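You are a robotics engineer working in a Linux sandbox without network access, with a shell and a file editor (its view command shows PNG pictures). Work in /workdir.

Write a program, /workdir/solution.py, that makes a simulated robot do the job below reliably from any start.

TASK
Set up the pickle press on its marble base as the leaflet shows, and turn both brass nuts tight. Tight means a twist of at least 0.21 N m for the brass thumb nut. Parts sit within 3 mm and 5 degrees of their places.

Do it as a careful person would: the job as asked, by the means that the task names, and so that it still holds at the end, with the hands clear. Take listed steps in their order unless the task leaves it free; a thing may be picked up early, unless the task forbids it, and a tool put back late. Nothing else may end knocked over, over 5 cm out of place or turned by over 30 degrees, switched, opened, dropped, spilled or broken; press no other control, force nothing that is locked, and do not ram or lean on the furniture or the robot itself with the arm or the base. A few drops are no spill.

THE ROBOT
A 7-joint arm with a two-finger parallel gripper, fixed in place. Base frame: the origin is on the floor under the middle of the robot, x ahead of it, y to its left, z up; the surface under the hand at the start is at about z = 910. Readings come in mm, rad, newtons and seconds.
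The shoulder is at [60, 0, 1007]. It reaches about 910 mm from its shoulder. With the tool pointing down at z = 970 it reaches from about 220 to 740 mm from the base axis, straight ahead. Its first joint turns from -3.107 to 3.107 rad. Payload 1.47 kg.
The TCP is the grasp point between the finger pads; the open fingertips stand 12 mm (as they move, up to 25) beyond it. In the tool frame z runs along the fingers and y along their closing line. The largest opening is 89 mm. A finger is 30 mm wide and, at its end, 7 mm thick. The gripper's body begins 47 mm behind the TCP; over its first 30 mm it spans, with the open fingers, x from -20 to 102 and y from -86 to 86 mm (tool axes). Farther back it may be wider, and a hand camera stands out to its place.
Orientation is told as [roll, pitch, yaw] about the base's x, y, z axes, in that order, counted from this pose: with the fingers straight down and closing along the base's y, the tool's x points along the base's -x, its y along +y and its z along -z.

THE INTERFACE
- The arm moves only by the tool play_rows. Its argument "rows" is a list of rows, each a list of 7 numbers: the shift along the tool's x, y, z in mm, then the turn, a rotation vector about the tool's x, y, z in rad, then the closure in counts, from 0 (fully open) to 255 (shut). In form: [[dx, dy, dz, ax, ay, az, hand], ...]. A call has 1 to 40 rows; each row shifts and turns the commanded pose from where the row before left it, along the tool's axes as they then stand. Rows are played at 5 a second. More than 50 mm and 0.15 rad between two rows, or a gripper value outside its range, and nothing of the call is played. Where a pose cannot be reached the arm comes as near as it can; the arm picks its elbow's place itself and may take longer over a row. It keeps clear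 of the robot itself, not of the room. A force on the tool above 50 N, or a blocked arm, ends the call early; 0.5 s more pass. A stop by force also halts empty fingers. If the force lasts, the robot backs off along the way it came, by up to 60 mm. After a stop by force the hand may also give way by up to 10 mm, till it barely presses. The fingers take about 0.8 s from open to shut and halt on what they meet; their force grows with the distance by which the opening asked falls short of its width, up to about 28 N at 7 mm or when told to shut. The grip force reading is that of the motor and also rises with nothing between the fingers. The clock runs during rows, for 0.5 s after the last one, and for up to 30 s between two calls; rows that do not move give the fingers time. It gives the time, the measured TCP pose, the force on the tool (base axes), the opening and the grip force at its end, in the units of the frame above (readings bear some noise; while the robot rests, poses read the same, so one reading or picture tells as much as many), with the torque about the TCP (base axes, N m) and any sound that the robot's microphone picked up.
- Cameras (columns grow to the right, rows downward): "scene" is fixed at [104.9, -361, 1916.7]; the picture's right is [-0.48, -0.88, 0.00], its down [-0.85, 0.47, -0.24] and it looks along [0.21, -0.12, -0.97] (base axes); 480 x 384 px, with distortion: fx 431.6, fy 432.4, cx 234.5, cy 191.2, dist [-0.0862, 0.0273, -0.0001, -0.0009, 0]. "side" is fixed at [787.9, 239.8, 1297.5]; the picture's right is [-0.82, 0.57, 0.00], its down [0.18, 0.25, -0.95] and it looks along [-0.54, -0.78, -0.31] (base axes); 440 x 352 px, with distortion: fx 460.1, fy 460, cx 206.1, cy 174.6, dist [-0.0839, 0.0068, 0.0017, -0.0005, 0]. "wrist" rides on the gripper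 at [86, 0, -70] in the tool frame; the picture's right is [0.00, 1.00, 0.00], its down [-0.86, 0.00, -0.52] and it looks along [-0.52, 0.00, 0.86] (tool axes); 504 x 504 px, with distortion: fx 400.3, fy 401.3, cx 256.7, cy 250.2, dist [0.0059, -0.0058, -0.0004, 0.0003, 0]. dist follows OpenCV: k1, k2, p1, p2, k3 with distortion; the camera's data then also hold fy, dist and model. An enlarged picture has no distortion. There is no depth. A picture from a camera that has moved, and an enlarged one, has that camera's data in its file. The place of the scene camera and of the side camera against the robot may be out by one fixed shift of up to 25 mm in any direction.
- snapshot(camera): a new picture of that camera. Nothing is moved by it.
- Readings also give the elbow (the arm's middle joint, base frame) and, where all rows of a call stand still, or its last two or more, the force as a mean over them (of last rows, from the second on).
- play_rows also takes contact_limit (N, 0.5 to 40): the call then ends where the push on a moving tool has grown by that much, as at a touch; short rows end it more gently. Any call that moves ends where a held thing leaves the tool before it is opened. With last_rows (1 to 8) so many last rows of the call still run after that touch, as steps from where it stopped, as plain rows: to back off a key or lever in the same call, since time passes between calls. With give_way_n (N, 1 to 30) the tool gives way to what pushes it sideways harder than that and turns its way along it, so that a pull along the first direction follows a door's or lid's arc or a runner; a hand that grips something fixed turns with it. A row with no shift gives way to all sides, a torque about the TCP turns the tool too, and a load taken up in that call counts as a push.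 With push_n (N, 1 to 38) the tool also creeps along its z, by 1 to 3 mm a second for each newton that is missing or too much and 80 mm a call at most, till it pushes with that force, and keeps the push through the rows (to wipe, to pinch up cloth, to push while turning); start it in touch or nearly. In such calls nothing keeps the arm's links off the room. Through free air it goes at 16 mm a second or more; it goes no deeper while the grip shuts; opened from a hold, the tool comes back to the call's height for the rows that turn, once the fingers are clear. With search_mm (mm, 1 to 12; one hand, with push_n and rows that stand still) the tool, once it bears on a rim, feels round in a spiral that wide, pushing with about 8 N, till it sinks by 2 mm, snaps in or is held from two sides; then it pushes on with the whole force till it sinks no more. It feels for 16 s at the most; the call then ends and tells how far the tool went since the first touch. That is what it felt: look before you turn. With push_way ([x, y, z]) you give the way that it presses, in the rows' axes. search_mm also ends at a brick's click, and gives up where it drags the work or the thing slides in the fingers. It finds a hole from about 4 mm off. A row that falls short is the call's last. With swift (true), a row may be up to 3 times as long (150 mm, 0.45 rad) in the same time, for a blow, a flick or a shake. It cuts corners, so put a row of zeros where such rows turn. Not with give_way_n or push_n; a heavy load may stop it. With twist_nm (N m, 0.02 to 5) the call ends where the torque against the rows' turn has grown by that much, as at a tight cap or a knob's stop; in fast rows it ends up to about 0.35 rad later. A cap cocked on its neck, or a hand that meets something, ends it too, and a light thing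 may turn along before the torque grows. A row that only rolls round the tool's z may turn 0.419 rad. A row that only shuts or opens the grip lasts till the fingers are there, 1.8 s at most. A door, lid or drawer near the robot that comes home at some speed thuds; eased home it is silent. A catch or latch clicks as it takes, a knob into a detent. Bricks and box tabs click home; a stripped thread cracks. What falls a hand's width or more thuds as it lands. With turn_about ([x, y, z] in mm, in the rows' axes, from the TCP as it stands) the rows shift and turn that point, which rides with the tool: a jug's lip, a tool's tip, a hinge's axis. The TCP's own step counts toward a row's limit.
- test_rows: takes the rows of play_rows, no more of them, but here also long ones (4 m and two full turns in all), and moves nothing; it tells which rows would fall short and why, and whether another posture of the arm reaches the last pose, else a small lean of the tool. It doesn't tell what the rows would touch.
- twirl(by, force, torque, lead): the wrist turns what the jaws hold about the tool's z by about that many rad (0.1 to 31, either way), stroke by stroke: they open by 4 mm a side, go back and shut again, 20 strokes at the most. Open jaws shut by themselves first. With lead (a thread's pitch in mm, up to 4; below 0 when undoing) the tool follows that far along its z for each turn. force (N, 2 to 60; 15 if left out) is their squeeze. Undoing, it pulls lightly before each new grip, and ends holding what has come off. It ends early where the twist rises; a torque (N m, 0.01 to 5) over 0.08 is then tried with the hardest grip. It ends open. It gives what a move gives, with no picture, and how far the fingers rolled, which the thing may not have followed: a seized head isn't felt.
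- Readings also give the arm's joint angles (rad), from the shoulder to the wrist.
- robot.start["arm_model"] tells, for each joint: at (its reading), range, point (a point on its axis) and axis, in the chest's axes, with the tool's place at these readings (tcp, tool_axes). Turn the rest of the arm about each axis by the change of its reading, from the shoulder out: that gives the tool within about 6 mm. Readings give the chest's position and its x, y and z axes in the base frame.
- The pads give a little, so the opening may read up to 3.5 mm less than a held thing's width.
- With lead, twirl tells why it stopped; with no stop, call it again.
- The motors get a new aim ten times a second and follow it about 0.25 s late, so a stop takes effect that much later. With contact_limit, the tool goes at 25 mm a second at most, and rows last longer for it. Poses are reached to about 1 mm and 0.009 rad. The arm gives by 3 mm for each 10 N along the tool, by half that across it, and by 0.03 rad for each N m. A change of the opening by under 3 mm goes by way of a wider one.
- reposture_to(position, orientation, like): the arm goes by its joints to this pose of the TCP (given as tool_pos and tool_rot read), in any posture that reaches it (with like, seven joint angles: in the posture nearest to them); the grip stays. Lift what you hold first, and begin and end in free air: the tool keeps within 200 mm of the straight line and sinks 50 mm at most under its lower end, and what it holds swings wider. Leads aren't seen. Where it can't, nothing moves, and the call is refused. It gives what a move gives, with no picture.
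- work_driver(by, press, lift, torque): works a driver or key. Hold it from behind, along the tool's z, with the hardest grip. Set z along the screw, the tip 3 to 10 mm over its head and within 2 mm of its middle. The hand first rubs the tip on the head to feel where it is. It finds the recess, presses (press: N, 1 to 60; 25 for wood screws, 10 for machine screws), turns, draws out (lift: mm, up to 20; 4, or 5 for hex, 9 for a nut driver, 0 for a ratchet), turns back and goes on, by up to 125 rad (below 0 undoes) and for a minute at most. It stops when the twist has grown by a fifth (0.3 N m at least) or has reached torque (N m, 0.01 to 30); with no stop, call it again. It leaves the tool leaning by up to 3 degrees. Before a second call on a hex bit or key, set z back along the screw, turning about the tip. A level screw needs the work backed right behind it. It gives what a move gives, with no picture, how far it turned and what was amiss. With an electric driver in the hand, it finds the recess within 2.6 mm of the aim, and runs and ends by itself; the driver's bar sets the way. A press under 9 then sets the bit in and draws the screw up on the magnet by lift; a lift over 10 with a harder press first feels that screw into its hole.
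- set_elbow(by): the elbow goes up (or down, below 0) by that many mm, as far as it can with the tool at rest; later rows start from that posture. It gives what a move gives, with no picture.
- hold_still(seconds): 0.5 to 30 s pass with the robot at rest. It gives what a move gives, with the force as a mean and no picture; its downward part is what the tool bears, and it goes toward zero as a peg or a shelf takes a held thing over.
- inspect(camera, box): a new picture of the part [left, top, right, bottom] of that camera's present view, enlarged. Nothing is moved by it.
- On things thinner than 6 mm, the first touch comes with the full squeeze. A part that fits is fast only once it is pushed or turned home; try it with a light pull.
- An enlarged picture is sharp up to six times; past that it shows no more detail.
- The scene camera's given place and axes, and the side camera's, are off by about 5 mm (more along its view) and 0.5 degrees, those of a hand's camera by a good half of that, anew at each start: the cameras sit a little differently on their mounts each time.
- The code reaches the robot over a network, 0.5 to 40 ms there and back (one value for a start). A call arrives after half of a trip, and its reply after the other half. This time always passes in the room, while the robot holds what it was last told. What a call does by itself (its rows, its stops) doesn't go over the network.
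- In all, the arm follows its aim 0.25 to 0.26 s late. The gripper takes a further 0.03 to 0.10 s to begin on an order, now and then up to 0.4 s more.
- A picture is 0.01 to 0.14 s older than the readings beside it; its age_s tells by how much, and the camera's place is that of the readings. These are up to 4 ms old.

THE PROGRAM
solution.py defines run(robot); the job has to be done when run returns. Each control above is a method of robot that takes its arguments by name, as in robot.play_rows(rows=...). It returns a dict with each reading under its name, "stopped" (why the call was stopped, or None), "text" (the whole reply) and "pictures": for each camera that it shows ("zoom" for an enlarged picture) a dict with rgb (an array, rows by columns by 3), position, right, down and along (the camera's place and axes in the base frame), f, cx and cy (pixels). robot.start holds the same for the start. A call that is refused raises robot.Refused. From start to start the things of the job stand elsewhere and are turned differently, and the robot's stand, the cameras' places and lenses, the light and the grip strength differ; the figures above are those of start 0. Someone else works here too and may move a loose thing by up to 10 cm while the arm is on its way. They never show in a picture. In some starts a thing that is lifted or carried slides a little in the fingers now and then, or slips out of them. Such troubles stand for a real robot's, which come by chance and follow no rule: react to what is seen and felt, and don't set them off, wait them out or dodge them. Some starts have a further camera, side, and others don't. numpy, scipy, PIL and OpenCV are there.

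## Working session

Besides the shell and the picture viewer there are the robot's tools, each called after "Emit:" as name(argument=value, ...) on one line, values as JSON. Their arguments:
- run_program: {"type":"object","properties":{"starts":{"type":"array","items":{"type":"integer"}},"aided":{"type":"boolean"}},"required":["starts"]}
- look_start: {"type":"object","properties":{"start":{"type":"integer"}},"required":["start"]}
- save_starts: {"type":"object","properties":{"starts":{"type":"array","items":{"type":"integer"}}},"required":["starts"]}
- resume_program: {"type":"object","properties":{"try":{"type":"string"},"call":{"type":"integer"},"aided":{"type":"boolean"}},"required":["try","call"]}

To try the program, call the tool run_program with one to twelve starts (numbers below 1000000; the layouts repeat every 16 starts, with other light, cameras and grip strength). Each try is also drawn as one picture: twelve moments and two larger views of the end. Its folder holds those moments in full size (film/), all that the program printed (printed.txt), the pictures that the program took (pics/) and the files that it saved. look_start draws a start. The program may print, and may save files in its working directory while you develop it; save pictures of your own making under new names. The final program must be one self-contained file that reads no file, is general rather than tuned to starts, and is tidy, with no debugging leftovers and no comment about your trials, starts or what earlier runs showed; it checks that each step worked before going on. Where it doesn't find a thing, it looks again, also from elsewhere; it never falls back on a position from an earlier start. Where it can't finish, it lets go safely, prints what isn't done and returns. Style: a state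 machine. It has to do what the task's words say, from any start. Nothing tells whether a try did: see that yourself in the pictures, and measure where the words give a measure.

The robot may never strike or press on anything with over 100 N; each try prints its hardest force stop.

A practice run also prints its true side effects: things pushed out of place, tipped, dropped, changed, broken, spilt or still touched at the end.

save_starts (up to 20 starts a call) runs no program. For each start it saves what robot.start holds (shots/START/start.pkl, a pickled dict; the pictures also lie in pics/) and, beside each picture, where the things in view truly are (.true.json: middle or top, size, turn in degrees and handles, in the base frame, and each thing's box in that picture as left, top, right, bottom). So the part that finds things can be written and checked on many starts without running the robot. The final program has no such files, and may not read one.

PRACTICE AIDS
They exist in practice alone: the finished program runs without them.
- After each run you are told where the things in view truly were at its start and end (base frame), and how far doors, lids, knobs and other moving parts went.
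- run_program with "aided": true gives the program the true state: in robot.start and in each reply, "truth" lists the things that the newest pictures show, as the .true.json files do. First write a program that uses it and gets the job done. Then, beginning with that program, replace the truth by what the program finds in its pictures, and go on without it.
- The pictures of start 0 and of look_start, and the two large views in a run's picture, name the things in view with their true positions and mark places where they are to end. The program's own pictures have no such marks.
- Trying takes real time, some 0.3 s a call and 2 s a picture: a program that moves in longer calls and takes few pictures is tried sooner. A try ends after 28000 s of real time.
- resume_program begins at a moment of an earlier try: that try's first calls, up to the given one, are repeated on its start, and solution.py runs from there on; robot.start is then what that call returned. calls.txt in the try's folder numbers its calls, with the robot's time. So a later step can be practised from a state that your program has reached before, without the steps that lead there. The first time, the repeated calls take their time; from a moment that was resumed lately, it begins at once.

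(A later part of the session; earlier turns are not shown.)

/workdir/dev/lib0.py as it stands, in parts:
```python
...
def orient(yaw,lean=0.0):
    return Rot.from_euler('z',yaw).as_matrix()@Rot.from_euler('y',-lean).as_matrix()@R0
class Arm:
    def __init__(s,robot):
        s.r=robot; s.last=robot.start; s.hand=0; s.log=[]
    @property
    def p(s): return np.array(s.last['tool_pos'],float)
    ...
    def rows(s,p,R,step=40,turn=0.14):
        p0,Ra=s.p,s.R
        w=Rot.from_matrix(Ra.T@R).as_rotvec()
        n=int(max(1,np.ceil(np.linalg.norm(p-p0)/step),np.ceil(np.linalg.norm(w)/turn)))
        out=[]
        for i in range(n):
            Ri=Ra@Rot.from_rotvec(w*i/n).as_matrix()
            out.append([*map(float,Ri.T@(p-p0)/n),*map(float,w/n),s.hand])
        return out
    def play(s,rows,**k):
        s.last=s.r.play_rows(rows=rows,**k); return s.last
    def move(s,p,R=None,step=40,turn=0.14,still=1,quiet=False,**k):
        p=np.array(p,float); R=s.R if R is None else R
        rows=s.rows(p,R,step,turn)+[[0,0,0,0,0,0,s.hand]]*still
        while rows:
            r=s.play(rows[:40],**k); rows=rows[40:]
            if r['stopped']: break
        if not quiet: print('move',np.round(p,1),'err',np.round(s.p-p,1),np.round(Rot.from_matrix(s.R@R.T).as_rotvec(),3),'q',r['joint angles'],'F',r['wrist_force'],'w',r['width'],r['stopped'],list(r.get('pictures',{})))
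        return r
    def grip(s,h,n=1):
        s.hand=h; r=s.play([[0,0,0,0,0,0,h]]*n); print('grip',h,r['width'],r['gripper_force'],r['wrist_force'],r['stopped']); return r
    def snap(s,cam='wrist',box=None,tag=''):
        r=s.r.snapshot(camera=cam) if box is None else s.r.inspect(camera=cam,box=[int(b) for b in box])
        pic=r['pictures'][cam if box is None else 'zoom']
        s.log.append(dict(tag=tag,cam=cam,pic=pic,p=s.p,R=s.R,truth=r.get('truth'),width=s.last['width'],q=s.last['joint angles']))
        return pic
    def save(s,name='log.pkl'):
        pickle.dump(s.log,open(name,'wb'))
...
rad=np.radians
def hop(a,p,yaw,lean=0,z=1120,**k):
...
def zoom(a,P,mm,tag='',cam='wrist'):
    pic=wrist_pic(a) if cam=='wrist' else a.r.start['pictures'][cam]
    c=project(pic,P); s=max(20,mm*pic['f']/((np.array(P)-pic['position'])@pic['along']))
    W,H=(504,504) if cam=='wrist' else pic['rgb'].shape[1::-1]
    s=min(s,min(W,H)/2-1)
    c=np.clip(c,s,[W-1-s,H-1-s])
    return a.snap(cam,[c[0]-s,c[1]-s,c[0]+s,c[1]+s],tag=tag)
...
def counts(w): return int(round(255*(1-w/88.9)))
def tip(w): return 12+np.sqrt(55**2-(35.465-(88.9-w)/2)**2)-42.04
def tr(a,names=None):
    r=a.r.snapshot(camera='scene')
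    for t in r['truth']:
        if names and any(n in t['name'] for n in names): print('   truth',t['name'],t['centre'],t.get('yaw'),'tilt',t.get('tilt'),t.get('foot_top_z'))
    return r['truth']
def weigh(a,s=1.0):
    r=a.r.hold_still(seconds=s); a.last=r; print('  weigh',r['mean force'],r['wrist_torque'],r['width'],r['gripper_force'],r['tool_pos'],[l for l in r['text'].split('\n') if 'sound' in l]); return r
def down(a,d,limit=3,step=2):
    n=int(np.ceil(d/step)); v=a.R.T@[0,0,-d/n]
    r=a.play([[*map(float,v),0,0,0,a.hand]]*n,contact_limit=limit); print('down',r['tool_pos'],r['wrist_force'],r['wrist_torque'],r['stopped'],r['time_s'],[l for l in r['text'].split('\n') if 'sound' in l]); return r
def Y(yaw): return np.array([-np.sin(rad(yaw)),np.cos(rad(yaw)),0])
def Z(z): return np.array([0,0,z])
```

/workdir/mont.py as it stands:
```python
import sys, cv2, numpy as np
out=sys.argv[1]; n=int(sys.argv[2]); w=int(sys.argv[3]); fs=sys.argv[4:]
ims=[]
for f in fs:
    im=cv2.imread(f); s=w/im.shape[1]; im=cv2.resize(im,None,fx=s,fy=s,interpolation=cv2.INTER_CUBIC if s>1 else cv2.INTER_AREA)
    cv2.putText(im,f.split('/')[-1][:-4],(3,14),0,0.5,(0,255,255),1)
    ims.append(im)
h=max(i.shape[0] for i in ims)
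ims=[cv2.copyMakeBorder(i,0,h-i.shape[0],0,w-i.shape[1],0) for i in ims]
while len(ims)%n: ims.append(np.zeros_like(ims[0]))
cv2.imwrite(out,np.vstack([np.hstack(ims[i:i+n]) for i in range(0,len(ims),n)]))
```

```bash
cd /workdir; R=$(ls -d runs/*|tail -1); cut -c1-200 $R/printed.txt; python3 mont.py /tmp/m.png 6 330 $(ls $R/pics/*png | grep -v -e scene -e 000_)
```

```text
  weigh [-0.12, 0.03, 0.4] [0.0, -0.01, 0.0] 88.8 0.0 [462.5, -185.6, 1188.2] []
move [ 615.4 -311.2  990.4] err [ 1.3  3.6 -0.7] [-0.002  0.001  0.002] q [-0.478, 0.602, -0.042, 1.141, 0.023, 1.396, 2.972] F [0.6, 0.0, -0.7] w 21.9 None []
move [ 615.4 -311.2  960.4] err [ 0.2 -1.6  1.3] [-0.001 -0.002  0.   ] q [-0.48, 0.607, -0.049, 1.213, 0.026, 1.319, 2.964] F [-0.1, 0.6, 0.0] w 21.9 None []
grip 255 6.1 28.0 [1.5, -1.0, 0.8] None
  weigh [0.34, -0.16, -0.23] [0.03, -0.03, 0.05] 6.1 26.7 [616.0, -312.5, 961.6] []
move [ 615.4 -311.2  975.4] err [ 0.4 -0.7  2.5] [ 0.003 -0.001 -0.002] q [-0.48, 0.606, -0.051, 1.169, 0.03, 1.365, 2.962] F [0.3, 0.2, -0.3] w 0.1 None []
  weigh [-0.31, 0.11, -0.2] [0.02, 0.0, 0.01] 0.1 22.3 [615.7, -311.9, 977.5] []
   truth drip dish [596.0, -370.0, 934.0] -133.0 tilt 0 [922.0, 946.0]
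   truth dish board [537.0, -353.0, 916.0] -135.0 tilt 0 [910.0, 922.0]
move [ 345.  -457.4  993.4] err [ 1.8  1.8 -0.2] [ 0.004 -0.006 -0.   ] q [-0.892, 0.216, -0.134, 1.696, 0.038, 1.23, 1.321] F [-0.4, -0.9, -0.4] w 0.1 None []
  weigh [0.05, -0.18, 0.04] [-0.04, -0.02, 0.01] 0.1 22.6 [347.0, -455.7, 993.6] []
   truth drip dish [596.0, -370.0, 934.0] -133.0 tilt 0 [922.0, 946.0]
   truth dish board [537.0, -353.0, 916.0] -135.0 tilt 0 [910.0, 922.0]
down [348.3, -457.8, 962.4] [0.2, 0.5, 0.3] [0.0, 0.0, 0.0] stopped in row 18: the force on the tool changed by as much as was asked; the commanded pose now lies on the row's line, as far along as the
  weigh [-0.19, 0.01, 0.09] [-0.02, 0.02, 0.0] 0.1 22.8 [348.4, -457.9, 962.4] []
   truth drip dish [596.0, -370.0, 934.0] -133.0 tilt 0 [922.0, 946.0]
   truth dish board [537.0, -353.0, 916.0] -135.0 tilt 0 [910.0, 922.0]
grip 203 18.0 0.5 [0.3, 0.1, -0.7] None
  weigh [0.21, -0.01, -0.02] [-0.01, 0.03, 0.01] 18.0 0.6 [348.4, -457.9, 962.4] []
move [ 348.4 -457.9 1002.4] err [ 1.2  1.  -0.6] [0. 0. 0.] q [-0.949, 0.22, -0.068, 1.669, 0.023, 1.253, 1.335] F [0.4, -0.3, 0.0] w 18.0 None []
   truth drip dish [596.0, -370.0, 934.0] -133.0 tilt 0 [922.0, 946.0]
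   truth dish board [537.0, -353.0, 916.0] -135.0 tilt 0 [910.0, 922.0]
move [ 472.  -286.  1029.4] err [2.4 0.1 0.7] [ 0.001 -0.004  0.002] q [-0.627, 0.082, 0.023, 1.763, 0.002, 1.295, 2.536] F [-0.2, -0.7, 0.8] w 21.9 None []
move [ 472.  -286.   999.4] err [-0.8  0.5 -0.4] [0. 0. 0.] q [-0.625, 0.082, 0.017, 1.852, 0.002, 1.206, 2.532] F [0.5, 0.6, -0.4] w 21.9 None []
grip 255 5.5 27.5 [-0.1, -0.2, -0.2] None
  weigh [-0.43, -0.09, 0.36] [0.02, 0.0, -0.02] 5.5 27.3 [471.1, -285.5, 999.1] []
move [ 472.  -286.  1014.4] err [-0.3 -1.2 -0.3] [0.004 0.    0.002] q [-0.625, 0.082, 0.014, 1.806, 0.005, 1.253, 2.527] F [-0.8, 0.1, -2.7] w 5.5 None []
  weigh [0.04, 0.08, -3.0] [0.13, 0.01, -0.03] 5.5 27.7 [471.7, -287.0, 1014.1] []
   truth cucumber basket [472.0, -330.0, 970.0] -135.0 tilt 1 [936.0, 1003.0]
move [ 358.2 -470.6 1037.4] err [-1.9 -6.1  1. ] [-0.001 -0.001  0.002] q [-0.972, 0.29, -0.052, 1.47, 0.016, 1.381, 1.33] F [0.2, 0.2, -2.5] w 5.5 None []
  weigh [-0.02, 0.05, -2.85] [0.11, 0.09, 0.03] 5.5 27.3 [356.3, -476.7, 1038.7] []
   truth cucumber basket [387.0, -507.0, 994.0] -90.0 tilt 1 [960.0, 1028.0]
down [358.6, -476.7, 1012.1] [-0.4, 0.5, -3.5] [0.06, 0.08, 0.02] stopped in row 16: the force on the tool changed by as much as was asked; the commanded pose now lies on the row's line, as far along 
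  weigh [-0.09, -0.03, -3.08] [0.08, 0.1, 0.04] 5.5 27.5 [358.7, -476.7, 1012.4] []
   truth cucumber basket [389.0, -507.0, 968.0] -90.0 tilt 1 [934.0, 1001.0]
grip 203 18.0 0.1 [-0.7, -0.5, 0.5] None
  weigh [-0.16, -0.06, -0.04] [0.0, 0.03, -0.02] 18.0 0.1 [358.7, -476.7, 1012.3] []
move [ 358.7 -476.7 1052.3] err [-1.  -0.3  0.3] [0. 0. 0.] q [-0.962, 0.297, -0.063, 1.419, 0.019, 1.424, 1.33] F [0.0, -0.5, 0.3] w 18.0 None []
   truth cucumber basket [389.0, -507.0, 967.0] -90.0 tilt 0 [934.0, 1000.0]
```

View /tmp/m.png

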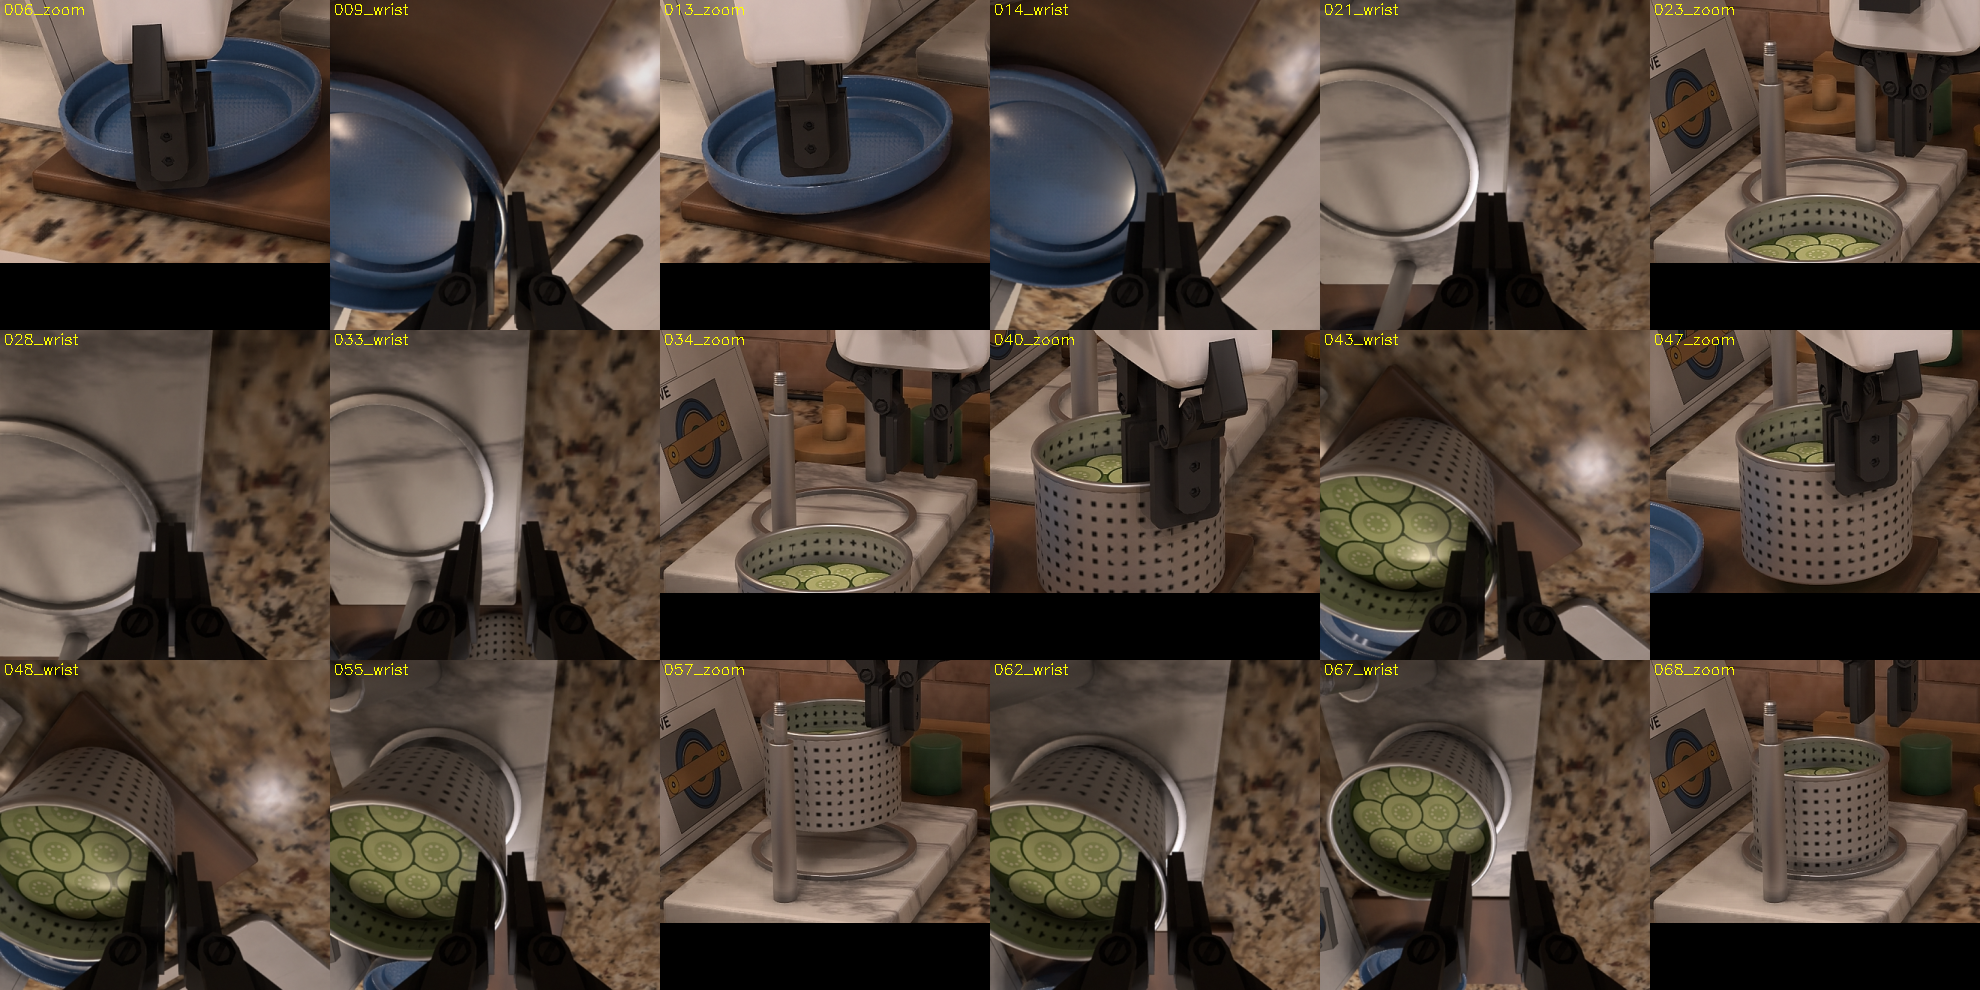

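```bash
cd /workdir; python3 - <<'E'
s=open('dev/lib0.py').read()
s=s.replace("s.r=robot; s.last=robot.start; s.hand=0; s.log=[]","s.r=robot; s.last=robot.start; s.hand=0; s.log=[]; s.cp=s.p; s.cR=s.R")
s=s.replace("p0,Ra=s.p,s.R\n","p0,Ra=s.cp,s.cR\n")
s=s.replace("s.last=s.r.play_rows(rows=rows,**k); return s.last","""s.last=s.r.play_rows(rows=rows,**k)
        for w in rows: s.cp=s.cp+s.cR@w[:3]; s.cR=s.cR@Rot.from_rotvec(w[3:6]).as_matrix()
        if s.last['stopped'] or 'push_n' in k: s.cp=s.p
        return s.last""")
s=s.replace("R=s.R if R is None else R","R=s.cR if R is None else R")
open('dev/lib0.py','w').write(s)
E
cat > dev/e6.py <<'E'
def run(robot):
    a=Arm(robot)
    c=np.array([594.2,-370,0]); y1=-15
    g=c+62.2*Y(y1)+Z(946-10+24.4)
    a.hand=counts(14); hop(a,g+Z(30),y1,z=1090); a.move(g+Z(5),step=10); down(a,14,step=1); weigh(a); a.grip(255,3); weigh(a)
    for i in range(8):
        a.move(a.cp+Z(2),step=1); weigh(a,0.5); tr(a,['drip'])
        if i in(2,7): zoom(a,c+Z(940),70,cam='side')
    a.move(a.cp+Z(40),step=10); weigh(a,3); tr(a,['drip']); zoom(a,c+Z(980),70,cam='side'); a.snap()
    a.save()
E
cat dev/lib0.py dev/e6.py > solution.py
```

```text
(no output)
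```

Emit:
run_program(starts=[3], aided=true)

```text
start 3: the program ran to its end; ended at 35 s after 38 calls; force stops 0; side effects: pp dish is still touched; picture: runs/009_start3/film.png
truly, at the start (base frame, mm): press base middle [389.0, -502.0, 985.0], turned -135.0 degrees; drip dish middle [594.0, -370.0, 934.0], turned -135.0 degrees; cucumber basket middle [472.0, -330.0, 955.0], turned -135.0 degrees; wooden pressing plate middle [312.0, -672.0, 940.0], turned -135.0 degrees; green pressing block middle [248.0, -616.0, 942.0], turned -135.0 degrees; cross bar middle [196.0, -695.0, 939.0], turned -45.0 degrees; brass thumb nut middle [226.0, -549.0, 930.0], turned -135.0 degrees; brass thumb nut middle [175.0, -584.0, 930.0], turned -1.0 degrees; dish board middle [537.0, -353.0, 916.0], turned -135.0 degrees; pickling cucumber middle [795.0, -68.0, 934.0], turned -177.0 degrees
truly, at the end (base frame, mm): press base middle [389.0, -502.0, 985.0], turned -135.0 degrees; drip dish middle [594.0, -369.0, 990.0], turned -136.0 degrees; cucumber basket middle [472.0, -330.0, 955.0], turned -135.0 degrees; wooden pressing plate middle [312.0, -672.0, 940.0], turned -135.0 degrees; green pressing block middle [248.0, -616.0, 942.0], turned -135.0 degrees; cross bar middle [196.0, -695.0, 939.0], turned -45.0 degrees; brass thumb nut middle [226.0, -549.0, 930.0], turned -135.0 degrees; brass thumb nut middle [175.0, -584.0, 930.0], turned -1.0 degrees; dish board middle [537.0, -353.0, 916.0], turned -135.0 degrees; cancel button middle [737.0, -546.0, 987.0], slid to -0.0 (shut 0.0, open 2.0); browning dial middle [733.0, -543.0, 948.0], turned to 0.0 degrees (shut 0.0, open 250.0); pickling cucumber middle [871.0, -262.0, 934.0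], turned -165.0 degrees; cutting board middle [827.0, -161.0, 915.0], turned -134.0 degrees; pickling cucumber middle [872.0, -222.0, 935.0], turned -157.0 degrees; pickling cucumber middle [849.0, -157.0, 935.0], turned 141.0 degrees; pickle press leaflet middle [544.0, -615.0, 1055.0], turned -135.0 degrees
truly, parts that move: cancel button slides from 0 (shut) to 2 (open) mm: -0 at the start, -0 to -0 on the way, -0 at the end; browning dial turns from 0 (shut) to 250 (open) degrees: 0 at the start, 0 to 0 on the way, 0 at the end
5  961.2] err [-0.2  1.5 -0.2] [ 0.002 -0.001 -0.003] q [-0.456, 0.579, -0.082, 1.26, 0.049, 1.304, 2.869] F [0.1, 0.7, -2.4] w 6.0 None []
  weigh [-0.28, 0.02, -1.47] [0.11, -0.05, -0.03] 6.0 27.2 [610.0, -309.0, 960.8] []
   truth drip dish [593.0, -369.0, 937.0] -136.0 tilt 0 [925.0, 950.0]
move [ 610.2 -310.5  963.2] err [ 0.4  0.8 -1.2] [ 0.002 -0.001 -0.003] q [-0.457, 0.583, -0.084, 1.251, 0.049, 1.309, 2.869] F [-0.8, -0.1, -1.1] w 6.0 None []
  weigh [-0.08, -0.13, -1.84] [0.14, -0.04, -0.03] 6.0 27.8 [610.6, -309.7, 962.0] []
   truth drip dish [594.0, -369.0, 938.0] -136.0 tilt 0 [926.0, 951.0]
move [ 610.2 -310.5  965.2] err [ 0.4  1.  -0.8] [ 0.002 -0.001 -0.003] q [-0.456, 0.583, -0.084, 1.246, 0.049, 1.314, 2.869] F [0.3, 0.3, -1.9] w 6.0 None []
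  weigh [-0.02, 0.26, -1.76] [0.09, -0.04, -0.01] 6.0 27.1 [610.6, -309.5, 964.1] []
   truth drip dish [594.0, -369.0, 940.0] -136.0 tilt 0 [928.0, 953.0]
move [ 610.2 -310.5  967.2] err [0.5 1.1 0.1] [ 0.002 -0.001 -0.003] q [-0.456, 0.581, -0.084, 1.239, 0.049, 1.323, 2.869] F [0.0, -0.1, -1.1] w 6.0 None []
  weigh [0.22, -0.13, -1.7] [0.13, -0.02, -0.01] 6.0 27.9 [610.7, -309.4, 967.0] []
   truth drip dish [594.0, -369.0, 943.0] -136.0 tilt 0 [931.0, 956.0]
move [ 610.2 -310.5  969.2] err [ 0.6  1.1 -1.7] [ 0.002 -0.001 -0.003] q [-0.456, 0.581, -0.084, 1.239, 0.049, 1.323, 2.869] F [0.1, 0.5, -2.8] w 6.0 None []
  weigh [0.12, -0.09, -1.78] [0.15, -0.03, 0.02] 6.0 27.3 [610.9, -309.4, 968.1] []
   truth drip dish [594.0, -369.0, 944.0] -136.0 tilt 0 [931.0, 957.0]
move [ 610.2 -310.5  971.2] err [ 0.   0.7 -1.4] [ 0.002 -0.001 -0.003] q [-0.457, 0.579, -0.086, 1.234, 0.049, 1.328, 2.868] F [-0.2, -0.1, -1.4] w 6.0 None []
  weigh [-0.08, 0.17, -1.93] [0.1, -0.04, -0.01] 6.0 27.6 [610.2, -309.8, 969.7] []
   truth drip dish [593.0, -369.0, 946.0] -136.0 tilt 0 [933.0, 958.0]
move [ 610.2 -310.5  973.2] err [-0.2  0.5 -2. ] [ 0.002 -0.001 -0.003] q [-0.457, 0.579, -0.086, 1.23, 0.049, 1.333, 2.868] F [-0.2, -0.2, -2.1] w 6.0 None []
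  weigh [0.03, -0.07, -1.76] [0.11, -0.02, -0.01] 6.0 27.7 [610.0, -310.0, 971.1] []
   truth drip dish [593.0, -369.0, 947.0] -136.0 tilt 1 [934.0, 960.0]
move [ 610.2 -310.5 1013.2] err [0.5 0.6 0.2] [ 0.002 -0.001 -0.003] q [-0.456, 0.593, -0.093, 1.089, 0.052, 1.463, 2.869] F [-0.8, -0.1, -2.0] w 6.0 None []
  weigh [0.01, 0.0, -1.7] [0.13, -0.05, -0.03] 6.0 28.0 [610.7, -309.8, 1013.6] []
   truth drip dish [594.0, -369.0, 990.0] -136.0 tilt 1 [977.0, 1003.0]
```

```bash
cd /workdir; R=$(ls -d runs/*|tail -1); cut -c1-150 $R/printed.txt; python3 mont.py /tmp/m.png 4 440 $(ls $R/pics/*png | grep -v -e scene -e 000_)
```

```text
move [ 610.3 -309.9  990.4] err [-0.6  2.  -2.1] [-0.002  0.001  0.006] q [-0.461, 0.574, -0.075, 1.19, 0.04, 1.379, 2.868] F [0.5, 0.6, -0.2] w 13.6 
move [ 610.3 -309.9  965.4] err [ 0.   1.2 -0.4] [-0.002  0.001  0.006] q [-0.457, 0.578, -0.079, 1.251, 0.042, 1.312, 2.864] F [-0.4, -0.5, 0.0] w 13
down [610.2, -310.5, 957.2] [0.1, 0.5, 0.7] [-0.03, -0.01, -0.03] stopped in row 12: the force on the tool changed by as much as was asked; the comman
  weigh [0.05, 0.08, 0.25] [-0.01, 0.02, -0.01] 13.6 0.2 [609.4, -309.9, 957.0] []
grip 255 6.0 28.0 [-0.5, -0.4, 0.1] None
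  weigh [-0.09, -0.18, 0.2] [0.04, -0.01, -0.07] 6.0 27.8 [609.4, -310.0, 957.0] []
move [ 610.2 -310.5  959.2] err [-1.1  0.7 -0.6] [ 0.002 -0.001 -0.003] q [-0.457, 0.579, -0.082, 1.267, 0.049, 1.297, 2.868] F [-0.5, 0.0, -1.9] w 6.
  weigh [-0.23, -0.04, -1.74] [0.1, -0.05, 0.01] 6.0 27.3 [609.1, -309.8, 958.8] []
   truth drip dish [592.0, -369.0, 935.0] -136.0 tilt 0 [923.0, 948.0]
move [ 610.2 -310.5  961.2] err [-0.2  1.5 -0.2] [ 0.002 -0.001 -0.003] q [-0.456, 0.579, -0.082, 1.26, 0.049, 1.304, 2.869] F [0.1, 0.7, -2.4] w 6.0 
  weigh [-0.28, 0.02, -1.47] [0.11, -0.05, -0.03] 6.0 27.2 [610.0, -309.0, 960.8] []
   truth drip dish [593.0, -369.0, 937.0] -136.0 tilt 0 [925.0, 950.0]
move [ 610.2 -310.5  963.2] err [ 0.4  0.8 -1.2] [ 0.002 -0.001 -0.003] q [-0.457, 0.583, -0.084, 1.251, 0.049, 1.309, 2.869] F [-0.8, -0.1, -1.1] w 6
  weigh [-0.08, -0.13, -1.84] [0.14, -0.04, -0.03] 6.0 27.8 [610.6, -309.7, 962.0] []
   truth drip dish [594.0, -369.0, 938.0] -136.0 tilt 0 [926.0, 951.0]
move [ 610.2 -310.5  965.2] err [ 0.4  1.  -0.8] [ 0.002 -0.001 -0.003] q [-0.456, 0.583, -0.084, 1.246, 0.049, 1.314, 2.869] F [0.3, 0.3, -1.9] w 6.0
  weigh [-0.02, 0.26, -1.76] [0.09, -0.04, -0.01] 6.0 27.1 [610.6, -309.5, 964.1] []
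   truth drip dish [594.0, -369.0, 940.0] -136.0 tilt 0 [928.0, 953.0]
move [ 610.2 -310.5  967.2] err [0.5 1.1 0.1] [ 0.002 -0.001 -0.003] q [-0.456, 0.581, -0.084, 1.239, 0.049, 1.323, 2.869] F [0.0, -0.1, -1.1] w 6.0 N
  weigh [0.22, -0.13, -1.7] [0.13, -0.02, -0.01] 6.0 27.9 [610.7, -309.4, 967.0] []
   truth drip dish [594.0, -369.0, 943.0] -136.0 tilt 0 [931.0, 956.0]
move [ 610.2 -310.5  969.2] err [ 0.6  1.1 -1.7] [ 0.002 -0.001 -0.003] q [-0.456, 0.581, -0.084, 1.239, 0.049, 1.323, 2.869] F [0.1, 0.5, -2.8] w 6.0
  weigh [0.12, -0.09, -1.78] [0.15, -0.03, 0.02] 6.0 27.3 [610.9, -309.4, 968.1] []
   truth drip dish [594.0, -369.0, 944.0] -136.0 tilt 0 [931.0, 957.0]
move [ 610.2 -310.5  971.2] err [ 0.   0.7 -1.4] [ 0.002 -0.001 -0.003] q [-0.457, 0.579, -0.086, 1.234, 0.049, 1.328, 2.868] F [-0.2, -0.1, -1.4] w 6
  weigh [-0.08, 0.17, -1.93] [0.1, -0.04, -0.01] 6.0 27.6 [610.2, -309.8, 969.7] []
   truth drip dish [593.0, -369.0, 946.0] -136.0 tilt 0 [933.0, 958.0]
move [ 610.2 -310.5  973.2] err [-0.2  0.5 -2. ] [ 0.002 -0.001 -0.003] q [-0.457, 0.579, -0.086, 1.23, 0.049, 1.333, 2.868] F [-0.2, -0.2, -2.1] w 6.
  weigh [0.03, -0.07, -1.76] [0.11, -0.02, -0.01] 6.0 27.7 [610.0, -310.0, 971.1] []
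   truth drip dish [593.0, -369.0, 947.0] -136.0 tilt 1 [934.0, 960.0]
move [ 610.2 -310.5 1013.2] err [0.5 0.6 0.2] [ 0.002 -0.001 -0.003] q [-0.456, 0.593, -0.093, 1.089, 0.052, 1.463, 2.869] F [-0.8, -0.1, -2.0] w 6.0 
  weigh [0.01, 0.0, -1.7] [0.13, -0.05, -0.03] 6.0 28.0 [610.7, -309.8, 1013.6] []
   truth drip dish [594.0, -369.0, 990.0] -136.0 tilt 1 [977.0, 1003.0]
```

View /tmp/m.png

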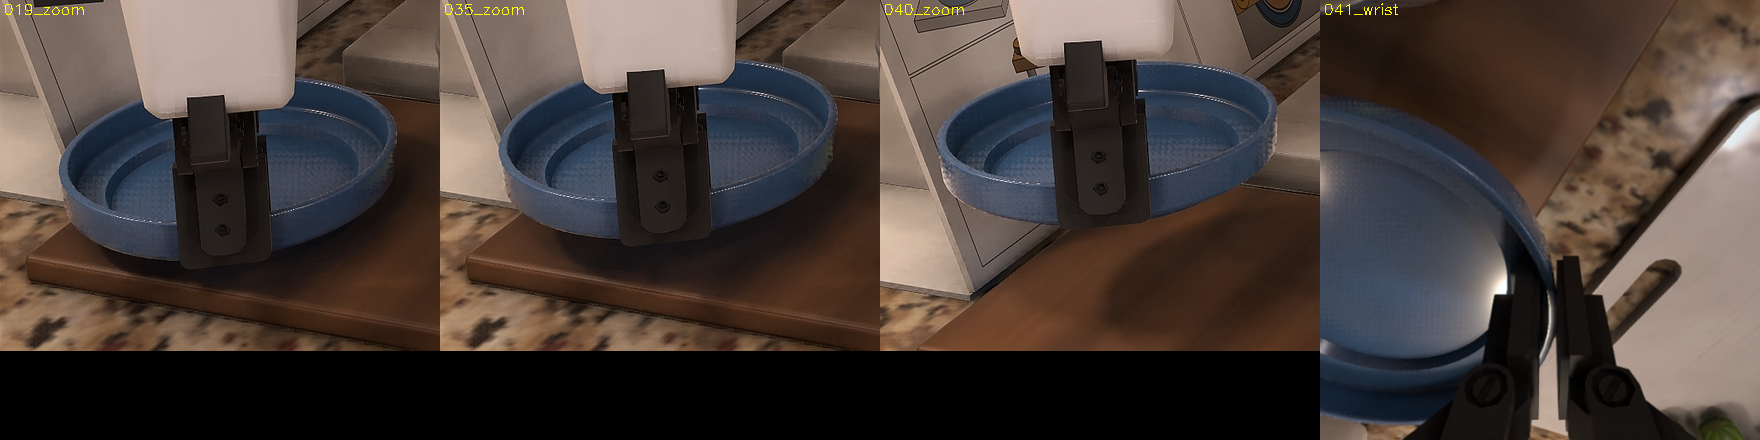

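```bash
cd /workdir; cat > dev/e7.py <<'E'
def run(robot):
    a=Arm(robot)
    B=np.array([389.3,-501.7,0]); u=np.array([-1,-1,0])/2**.5
    for name,c,rr,top,depth,y1,y2,zt in (('drip',[594.2,-370,0],62.2,946,13,-15,45,958),('basket',[472,-330,0],44,988,15,0,45,1005)):
        g=np.array(c)+rr*Y(y1)+Z(top-depth+24.4)
        a.hand=counts(14); hop(a,g+Z(30),y1,z=1090,quiet=True); a.move(g+Z(5),step=10,quiet=True); down(a,14,step=1); dz=a.p[2]-top; a.grip(255,3)
        a.move(a.cp+Z(15),step=3); weigh(a); tr(a,[name])
        g=B+rr*Y(y2)+Z(zt+dz)
        hop(a,g+Z(15),y2,z=1140); weigh(a); a.snap(tag=name+'h'); tr(a,[name])
        down(a,25,step=1); weigh(a)
        a.grip(counts(14),2); a.move(a.cp+Z(40),step=10); tr(a,[name]); a.snap(tag=name+'e')
    for name,c,ztip,w,y1,lean,y2,zt in (('plate',[312.5,-672.2,0],940,19,-69,15,-45,1030),('block',[248.5,-615.7,0],942,42,-60,0,-45,1080)):
        R=orient(rad(y1),rad(lean))
        g=np.array(c)+Z(ztip+8)-R[:,2]*(tip(w)-8)
        if name=='plate': y1=-60; R=orient(rad(y1),rad(lean)); g=np.array(c)+Z(ztip+8)-R[:,2]*(tip(w)-8)
        a.hand=counts(w+16); hop(a,g+Z(40),y1,lean,z=1110); a.snap(tag=name+'a'); a.move(g,step=10); a.grip(255,3)
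        a.move(a.cp+Z(15),step=3); weigh(a); tr(a,[name]); a.snap(tag=name+'l')
        R=orient(rad(y2),rad(lean)); g=B+Z(ztip+8-922+zt-10)-R[:,2]*(tip(w)-8)
        a.move(a.cp+[0,60,100]); 
        hop(a,g,y2,lean,z=1120); weigh(a); a.snap(tag=name+'h'); tr(a,[name])
        down(a,78); weigh(a); tr(a,[name]); zoom(a,B+Z(1020),90,cam='side')
        a.grip(counts(w+14),2); a.move(a.cp+Z(50),step=10); tr(a,[name]); a.snap(tag=name+'e')
    y1=-45; lean=15; R=orient(rad(y1),rad(lean)); c=np.array([196.2,-694.2,0])
    g=c+Z(940)-R[:,2]*(tip(32)-8)
    a.hand=counts(48); hop(a,g+Z(40),y1,lean,z=1100); a.snap(tag='bara'); a.move(g,step=10); a.grip(255,3)
    a.move(a.cp+Z(15),step=3); weigh(a); tr(a,['cross']); a.snap(tag='barl')
    a.move(a.cp+[0,80,130])
    y2=45; R=orient(rad(y2),rad(lean)); g=B+Z(1070+10)-R[:,2]*(tip(32)-8)
    hop(a,g,y2,lean,z=1110); weigh(a); a.snap(tag='barh'); tr(a,['cross']); zoom(a,B+Z(1020),120,cam='side')
    down(a,45); weigh(a); tr(a,['cross']); a.snap(tag='bard'); zoom(a,B+Z(1020),120,cam='side')
    a.grip(counts(46),2); a.move(a.cp+Z(40),step=10); tr(a,['cross']); zoom(a,B+Z(1020),120,cam='side')
    a.save()
E
cat dev/lib0.py dev/e7.py > solution.py
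```

```text
(no output)
```

Emit:
run_program(starts=[3], aided=true)

```text
start 3: the program ran to its end; ended at 132 s after 118 calls; force stops 0; side effects: none; picture: runs/010_start3/film.png
truly, at the start (base frame, mm): press base middle [389.0, -502.0, 985.0], turned -135.0 degrees; drip dish middle [594.0, -370.0, 934.0], turned -135.0 degrees; cucumber basket middle [472.0, -330.0, 955.0], turned -135.0 degrees; wooden pressing plate middle [312.0, -672.0, 940.0], turned -135.0 degrees; green pressing block middle [248.0, -616.0, 942.0], turned -135.0 degrees; cross bar middle [196.0, -695.0, 939.0], turned -45.0 degrees; brass thumb nut middle [226.0, -549.0, 930.0], turned -135.0 degrees; brass thumb nut middle [175.0, -584.0, 930.0], turned -1.0 degrees; dish board middle [537.0, -353.0, 916.0], turned -135.0 degrees; pickling cucumber middle [795.0, -68.0, 934.0], turned -177.0 degrees
truly, at the end (base frame, mm): press base middle [389.0, -502.0, 985.0], turned -135.0 degrees; drip dish middle [394.0, -511.0, 949.0], turned -76.0 degrees; cucumber basket middle [387.0, -500.0, 978.0], turned -93.0 degrees; wooden pressing plate middle [389.0, -501.0, 1007.0], turned -123.0 degrees; green pressing block middle [200.0, -407.0, 931.0], turned -116.0 degrees; cross bar middle [384.0, -508.0, 1069.0], turned 45.0 degrees; brass thumb nut middle [226.0, -549.0, 930.0], turned -135.0 degrees; brass thumb nut middle [175.0, -584.0, 930.0], turned -1.0 degrees; pickle press leaflet middle [544.0, -615.0, 1055.0], turned -135.0 degrees; bar board middle [241.0, -650.0, 920.0], turned -135.0 degrees; dish board middle [537.0, -353.0, 916.0], turned -135.0 degrees; nearly spent towel roll middle [613.0, -714.0, 932.0], turned -127.0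 degrees; wine glass middle [410.0, -860.0, 1032.0], turned -135.0 degrees; bowl cupboard drawer middle [237.0, -484.0, 786.0], slid to 0.0 (shut 0.0, open 475.0); cancel button middle [737.0, -546.0, 987.0], slid to -0.0 (shut 0.0, open 2.0); browning dial middle [733.0, -543.0, 948.0], turned to 0.0 degrees (shut 0.0, open 250.0)
truly, parts that move: cancel button slides from 0 (shut) to 2 (open) mm: -0 at the start, -0 to -0 on the way, -0 at the end; browning dial turns from 0 (shut) to 250 (open) degrees: 0 at the start, 0 to 0 on the way, 0 at the end; bowl cupboard drawer slides from 0 (shut) to 475 (open) mm: 0 at the start, 0 to 0 on the way, 0 at the end; blender speed dial turns from 0 (shut) to 120 (open) degrees: 0 at the start, 0 to 0 on the way, 0 at the end; blender drive turns from 0 (shut) to 180 (open) degrees: -0 at the start, -0 to -0 on the way, -0 at the end
0, 1111.0]
down [386.3, -501.0, 1071.1] [0.1, -0.7, 1.5] [0.01, 0.01, 0.0] stopped in row 23: the force on the tool changed by as much as was asked; the commanded pose now lies on the row's line, as far along as the tool got 102.2 []
  weigh [0.05, 0.23, 0.34] [0.03, -0.02, 0.0] 41.3 27.7 [386.3, -501.1, 1071.1] []
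   truth green pressing block [382.0, -497.0, 1046.0] -120.0 tilt 1 [1026.0, 1067.0]
grip 94 56.5 0.0 [-0.1, 0.2, 0.6] None
move [ 386.3 -501.  1121.1] err [-1.8  2.7 -1. ] [-0.048 -0.041 -0.006] q [-0.574, 0.504, -0.693, 1.031, 0.333, 1.641, 2.773] F [0.1, -0.8, 0.0] w 56.5 None []
   truth green pressing block [200.0, -407.0, 931.0] -116.0 tilt 90 [906.0, 956.0]
move [ 193.2 -691.2  995.9] err [ 1.  -0.8  3.7] [-0.049 -0.037 -0.002] q [-1.063, 0.716, -0.628, 1.126, 0.651, 1.203, 2.232] F [0.7, -0.3, -0.4] w 48.2 None []
move [ 193.2 -691.2  955.9] err [ 3.7 -5.8  3.2] [-0.049 -0.037 -0.002] q [-1.056, 0.75, -0.611, 1.183, 0.677, 1.117, 2.203] F [-0.2, -0.6, -0.2] w 48.2 None []
grip 255 32.1 27.5 [-0.1, -0.5, -0.1] None
move [ 193.2 -691.2  970.9] err [ 4.4 -5.7  3.2] [-0.049 -0.037 -0.002] q [-1.061, 0.744, -0.616, 1.152, 0.668, 1.15, 2.218] F [-0.1, -0.1, -1.1] w 32.1 None []
  weigh [0.28, -0.12, -1.01] [-0.04, 0.02, -0.01] 32.1 27.6 [197.7, -696.8, 973.8] []
   truth cross bar [196.0, -696.0, 953.0] -45.0 tilt 0 [944.0, 962.0]
move [ 193.2 -611.2 1100.9] err [-0.4  0.9  0.2] [-0.049 -0.037 -0.002] q [-0.866, 0.377, -0.73, 1.349, 0.48, 1.278, 2.311] F [-0.6, -0.1, -1.4] w 32.1 None []
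move [ 386.3 -504.7 1095.9] err [-1.   0.5  1.8] [-0.051 -0.042 -0.005] q [-0.873, 0.536, -0.403, 0.986, 0.463, 1.696, 1.173] F [-0.1, 0.0, -0.8] w 32.1 None []
  weigh [0.06, 0.19, -1.06] [-0.05, -0.04, -0.01] 32.1 28.3 [385.2, -504.3, 1097.7] []
   truth cross bar [384.0, -508.0, 1077.0] 45.0 tilt 5 [1060.0, 1095.0]
down [385.4, -504.2, 1095.6] [-0.2, -0.3, 0.6] [0.06, -0.05, 0.03] stopped in row 2: the force on the tool changed by as much as was asked; the commanded pose now lies on the row's line, as far along as the tool got 127.2 []
  weigh [-0.2, -0.16, -0.27] [0.07, -0.03, 0.04] 32.1 28.5 [385.5, -504.2, 1095.7] []
   truth cross bar [384.0, -508.0, 1075.0] 45.0 tilt 5 [1059.0, 1092.0]
grip 123 46.6 0.0 [-0.6, 0.0, 0.3] None
move [ 385.4 -504.2 1135.6] err [-1.5  2.4 -0.5] [-0.05  -0.043 -0.005] q [-0.939, 0.613, -0.384, 0.742, 0.496, 1.852, 1.22] F [0.2, 0.1, -0.8] w 46.6 None []
   truth cross bar [384.0, -508.0, 1069.0] 45.0 tilt 0 [1060.0, 1078.0]
```

```bash
cd /workdir; R=$(ls -d runs/*|tail -1); cut -c1-150 $R/printed.txt | sed 's/ q \[[^]]*\]//'; python3 mont.py /tmp/m.png 6 330 $(ls $R/pics/*png | grep -v -e scene -e 000_); tail -1 $R/calls.txt
```

```text
down [610.1, -309.7, 957.3] [0.1, 0.5, 0.2] [-0.02, -0.01, -0.02] stopped in row 7: the force on the tool changed by as much as was asked; the command
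grip 255 6.1 27.0 [-0.6, -0.3, 0.3] None
move [ 610.1 -309.7  972.3] err [0.  0.2 1. ] [ 0.001 -0.     0.005] F [-0.3, -0.1, -2.4] w 6.1 
  weigh [-0.15, 0.02, -1.75] [0.12, -0.04, 0.01] 6.1 27.8 [610.1, -309.5, 973.2] []
   truth drip dish [594.0, -369.0, 949.0] -136.0 tilt 0 [937.0, 962.0]
move [ 345.3 -457.7  984.3] err [  4.1  -8.  -16.5] [-0.046 -0.036 -0.001] F [-1.3, 1.4, 34.9] w 
  weigh [-0.92, 1.86, 35.65] [-0.21, -0.38, 0.02] 6.7 27.7 [349.4, -465.7, 967.8] []
   truth drip dish [394.0, -511.0, 950.0] -76.0 tilt 5 [930.0, 970.0]
down [349.7, -466.0, 968.2] [-0.6, 1.2, 2.4] [-0.01, 0.07, 0.01] stopped in row 6: the force on the tool changed by as much as was asked; the commande
  weigh [-1.18, 1.27, 1.81] [-0.05, 0.06, -0.03] 6.0 27.1 [349.8, -466.0, 968.2] []
grip 215 13.7 0.1 [-0.8, 0.9, 1.6] None
move [ 349.7 -466.  1008.2] err [-0.5  0.5  0.3] [-0.053 -0.037 -0.002] F [-0.3, 1.1, 0.2] w 13.9
   truth drip dish [394.0, -512.0, 949.0] -76.0 tilt 4 [932.0, 966.0]
down [470.8, -286.0, 991.2] [0.6, 0.7, 0.1] [-0.03, 0.04, -0.01] stopped in row 9: the force on the tool changed by as much as was asked; the commande
grip 255 5.6 27.6 [-0.5, 1.6, 0.7] None
move [ 470.8 -286.  1006.2] err [-0.3  3.  -0.3] [-0.052 -0.04  -0.001] F [0.2, 0.7, -3.3] w 5.6
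  weigh [0.11, 0.04, -2.96] [0.15, 0.0, 0.01] 5.6 26.8 [470.4, -283.1, 1005.7] []
   truth cucumber basket [471.0, -328.0, 971.0] -136.0 tilt 2 [936.0, 1007.0]
move [ 358.2 -470.6 1023.2] err [1.9 2.1 2.1] [-0.048 -0.035 -0.003] F [0.0, -0.9, -2.4] w 5.6 N
  weigh [-0.1, 0.0, -3.13] [0.09, 0.09, 0.0] 5.6 26.9 [360.2, -468.6, 1025.6] []
   truth cucumber basket [392.0, -501.0, 991.0] -91.0 tilt 4 [955.0, 1028.0]
down [355.9, -467.1, 1013.5] [0.0, -0.1, -1.5] [0.11, 0.04, 0.02] stopped in row 18: the force on the tool changed by as much as was asked; the comman
  weigh [-0.37, -0.11, -1.88] [0.1, 0.08, 0.01] 5.6 27.9 [356.1, -467.1, 1013.6] []
grip 215 14.1 0.2 [-0.5, -0.8, 0.3] None
move [ 355.9 -467.1 1053.5] err [0.1 2.4 0.3] [-0.05  -0.04  -0.003] F [0.4, -0.6, -0.2] w 14.1 
   truth cucumber basket [387.0, -500.0, 978.0] -93.0 tilt 1 [943.0, 1012.0]
move [ 310.3 -668.4 1004.4] err [ 1.2 -1.5  5.7] [-0.05  -0.036 -0.002] F [-0.3, -0.1, -0.4] w 3
move [ 310.3 -668.4  964.4] err [ 1.8 -2.6  7.3] [-0.05  -0.036 -0.002] F [0.2, 0.1, 0.8] w 34.9 
grip 255 20.5 27.5 [-0.3, -0.3, -0.9] None
move [ 310.3 -668.4  979.4] err [ 1.  -2.1  8. ] [-0.05  -0.036 -0.002] F [-0.7, 0.0, -0.1] w 20
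  weigh [-0.12, 0.05, -0.46] [-0.03, -0.01, -0.05] 20.5 27.8 [311.6, -670.4, 987.5] []
   truth wooden pressing plate [312.0, -671.0, 955.0] -138.0 tilt 0 [936.0, 973.0]
move [ 310.3 -608.4 1079.4] err [-3.2  2.4  5.5] [-0.052 -0.038 -0.003] F [-0.4, -2.3, 2.0] w 20.5 
move [ 386.2 -498.6 1062.4] err [0.3 5.1 0.9] [-0.052 -0.037 -0.007] F [-0.9, 0.0, -0.5] w 20.5 
  weigh [0.12, -0.01, -0.49] [-0.03, -0.01, -0.01] 20.5 27.9 [386.4, -493.7, 1063.5] []
   truth wooden pressing plate [387.0, -495.0, 1031.0] -124.0 tilt 1 [1012.0, 1050.0]
down [385.1, -495.0, 1061.6] [-0.3, 0.2, 0.8] [-0.02, -0.01, 0.0] stopped in row 4: the force on the tool changed by as much as was asked; the command
  weigh [-0.03, -0.15, -0.38] [0.0, 0.02, 0.0] 19.1 27.6 [385.2, -495.1, 1062.0] []
   truth wooden pressing plate [385.0, -495.0, 1029.0] -124.0 tilt 4 [1008.0, 1051.0]
grip 160 33.7 0.1 [0.4, 0.7, -0.9] None
move [ 385.1 -495.  1111.6] err [-2.5  0.8  0.3] [-0.051 -0.038  0.003] F [0.3, 0.3, 0.6] w 33.7
   truth wooden pressing plate [389.0, -501.0, 1007.0] -123.0 tilt 1 [988.0, 1027.0]
move [ 248.5 -615.7 1005.6] err [ 2.  -1.2  0.2] [-0.051 -0.038 -0.002] F [0.5, 0.2, 0.1] w 57.4
move [ 248.5 -615.7  965.6] err [ 3.1 -5.8  1.8] [-0.054 -0.037 -0.004] F [0.4, -0.1, 0.7] w 57.4
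grip 255 41.3 27.3 [0.0, 0.8, 0.1] None
move [ 248.5 -615.7  980.6] err [ 1.7 -5.7  1.5] [-0.054 -0.037 -0.004] F [0.2, 0.3, 0.5] w 41.3 
  weigh [0.14, -0.1, -0.34] [0.03, 0.02, 0.01] 41.3 28.2 [250.4, -621.3, 982.0] []
   truth green pressing block [247.0, -616.0, 957.0] -135.0 tilt 0 [937.0, 977.0]
move [ 248.5 -555.7 1080.6] err [-3.3  1.   0.2] [-0.054 -0.037 -0.004] F [-1.1, 0.7, -0.6] w 41
move [ 389.3 -501.7 1113.6] err [-3.6  1.4  1.3] [-0.048 -0.041 -0.006] F [-0.2, -0.5, -1.0] w 4
  weigh [-0.06, 0.02, -0.21] [0.02, -0.01, 0.02] 41.3 28.0 [385.5, -500.4, 1115.1] []
   truth green pressing block [381.0, -496.0, 1090.0] -120.0 tilt 1 [1070.0, 1111.0]
down [386.3, -501.0, 1071.1] [0.1, -0.7, 1.5] [0.01, 0.01, 0.0] stopped in row 23: the force on the tool changed by as much as was asked; the commande
  weigh [0.05, 0.23, 0.34] [0.03, -0.02, 0.0] 41.3 27.7 [386.3, -501.1, 1071.1] []
   truth green pressing block [382.0, -497.0, 1046.0] -120.0 tilt 1 [1026.0, 1067.0]
grip 94 56.5 0.0 [-0.1, 0.2, 0.6] None
move [ 386.3 -501.  1121.1] err [-1.8  2.7 -1. ] [-0.048 -0.041 -0.006] F [0.1, -0.8, 0.0] w 56.
   truth green pressing block [200.0, -407.0, 931.0] -116.0 tilt 90 [906.0, 956.0]
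move [ 193.2 -691.2  995.9] err [ 1.  -0.8  3.7] [-0.049 -0.037 -0.002] F [0.7, -0.3, -0.4] w 48
move [ 193.2 -691.2  955.9] err [ 3.7 -5.8  3.2] [-0.049 -0.037 -0.002] F [-0.2, -0.6, -0.2] w 48
grip 255 32.1 27.5 [-0.1, -0.5, -0.1] None
move [ 193.2 -691.2  970.9] err [ 4.4 -5.7  3.2] [-0.049 -0.037 -0.002] F [-0.1, -0.1, -1.1] w 32
  weigh [0.28, -0.12, -1.01] [-0.04, 0.02, -0.01] 32.1 27.6 [197.7, -696.8, 973.8] []
   truth cross bar [196.0, -696.0, 953.0] -45.0 tilt 0 [944.0, 962.0]
move [ 193.2 -611.2 1100.9] err [-0.4  0.9  0.2] [-0.049 -0.037 -0.002] F [-0.6, -0.1, -1.4] w 32.
move [ 386.3 -504.7 1095.9] err [-1.   0.5  1.8] [-0.051 -0.042 -0.005] F [-0.1, 0.0, -0.8] w 32
  weigh [0.06, 0.19, -1.06] [-0.05, -0.04, -0.01] 32.1 28.3 [385.2, -504.3, 1097.7] []
   truth cross bar [384.0, -508.0, 1077.0] 45.0 tilt 5 [1060.0, 1095.0]
down [385.4, -504.2, 1095.6] [-0.2, -0.3, 0.6] [0.06, -0.05, 0.03] stopped in row 2: the force on the tool changed by as much as was asked; the comman
  weigh [-0.2, -0.16, -0.27] [0.07, -0.03, 0.04] 32.1 28.5 [385.5, -504.2, 1095.7] []
   truth cross bar [384.0, -508.0, 1075.0] 45.0 tilt 5 [1059.0, 1092.0]
grip 123 46.6 0.0 [-0.6, 0.0, 0.3] None
move [ 385.4 -504.2 1135.6] err [-1.5  2.4 -0.5] [-0.05  -0.043 -0.005] F [0.2, 0.1, -0.8] w 46.6
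   truth cross bar [384.0, -508.0, 1069.0] 45.0 tilt 0 [1060.0, 1078.0]
118 131.6 s inspect
```

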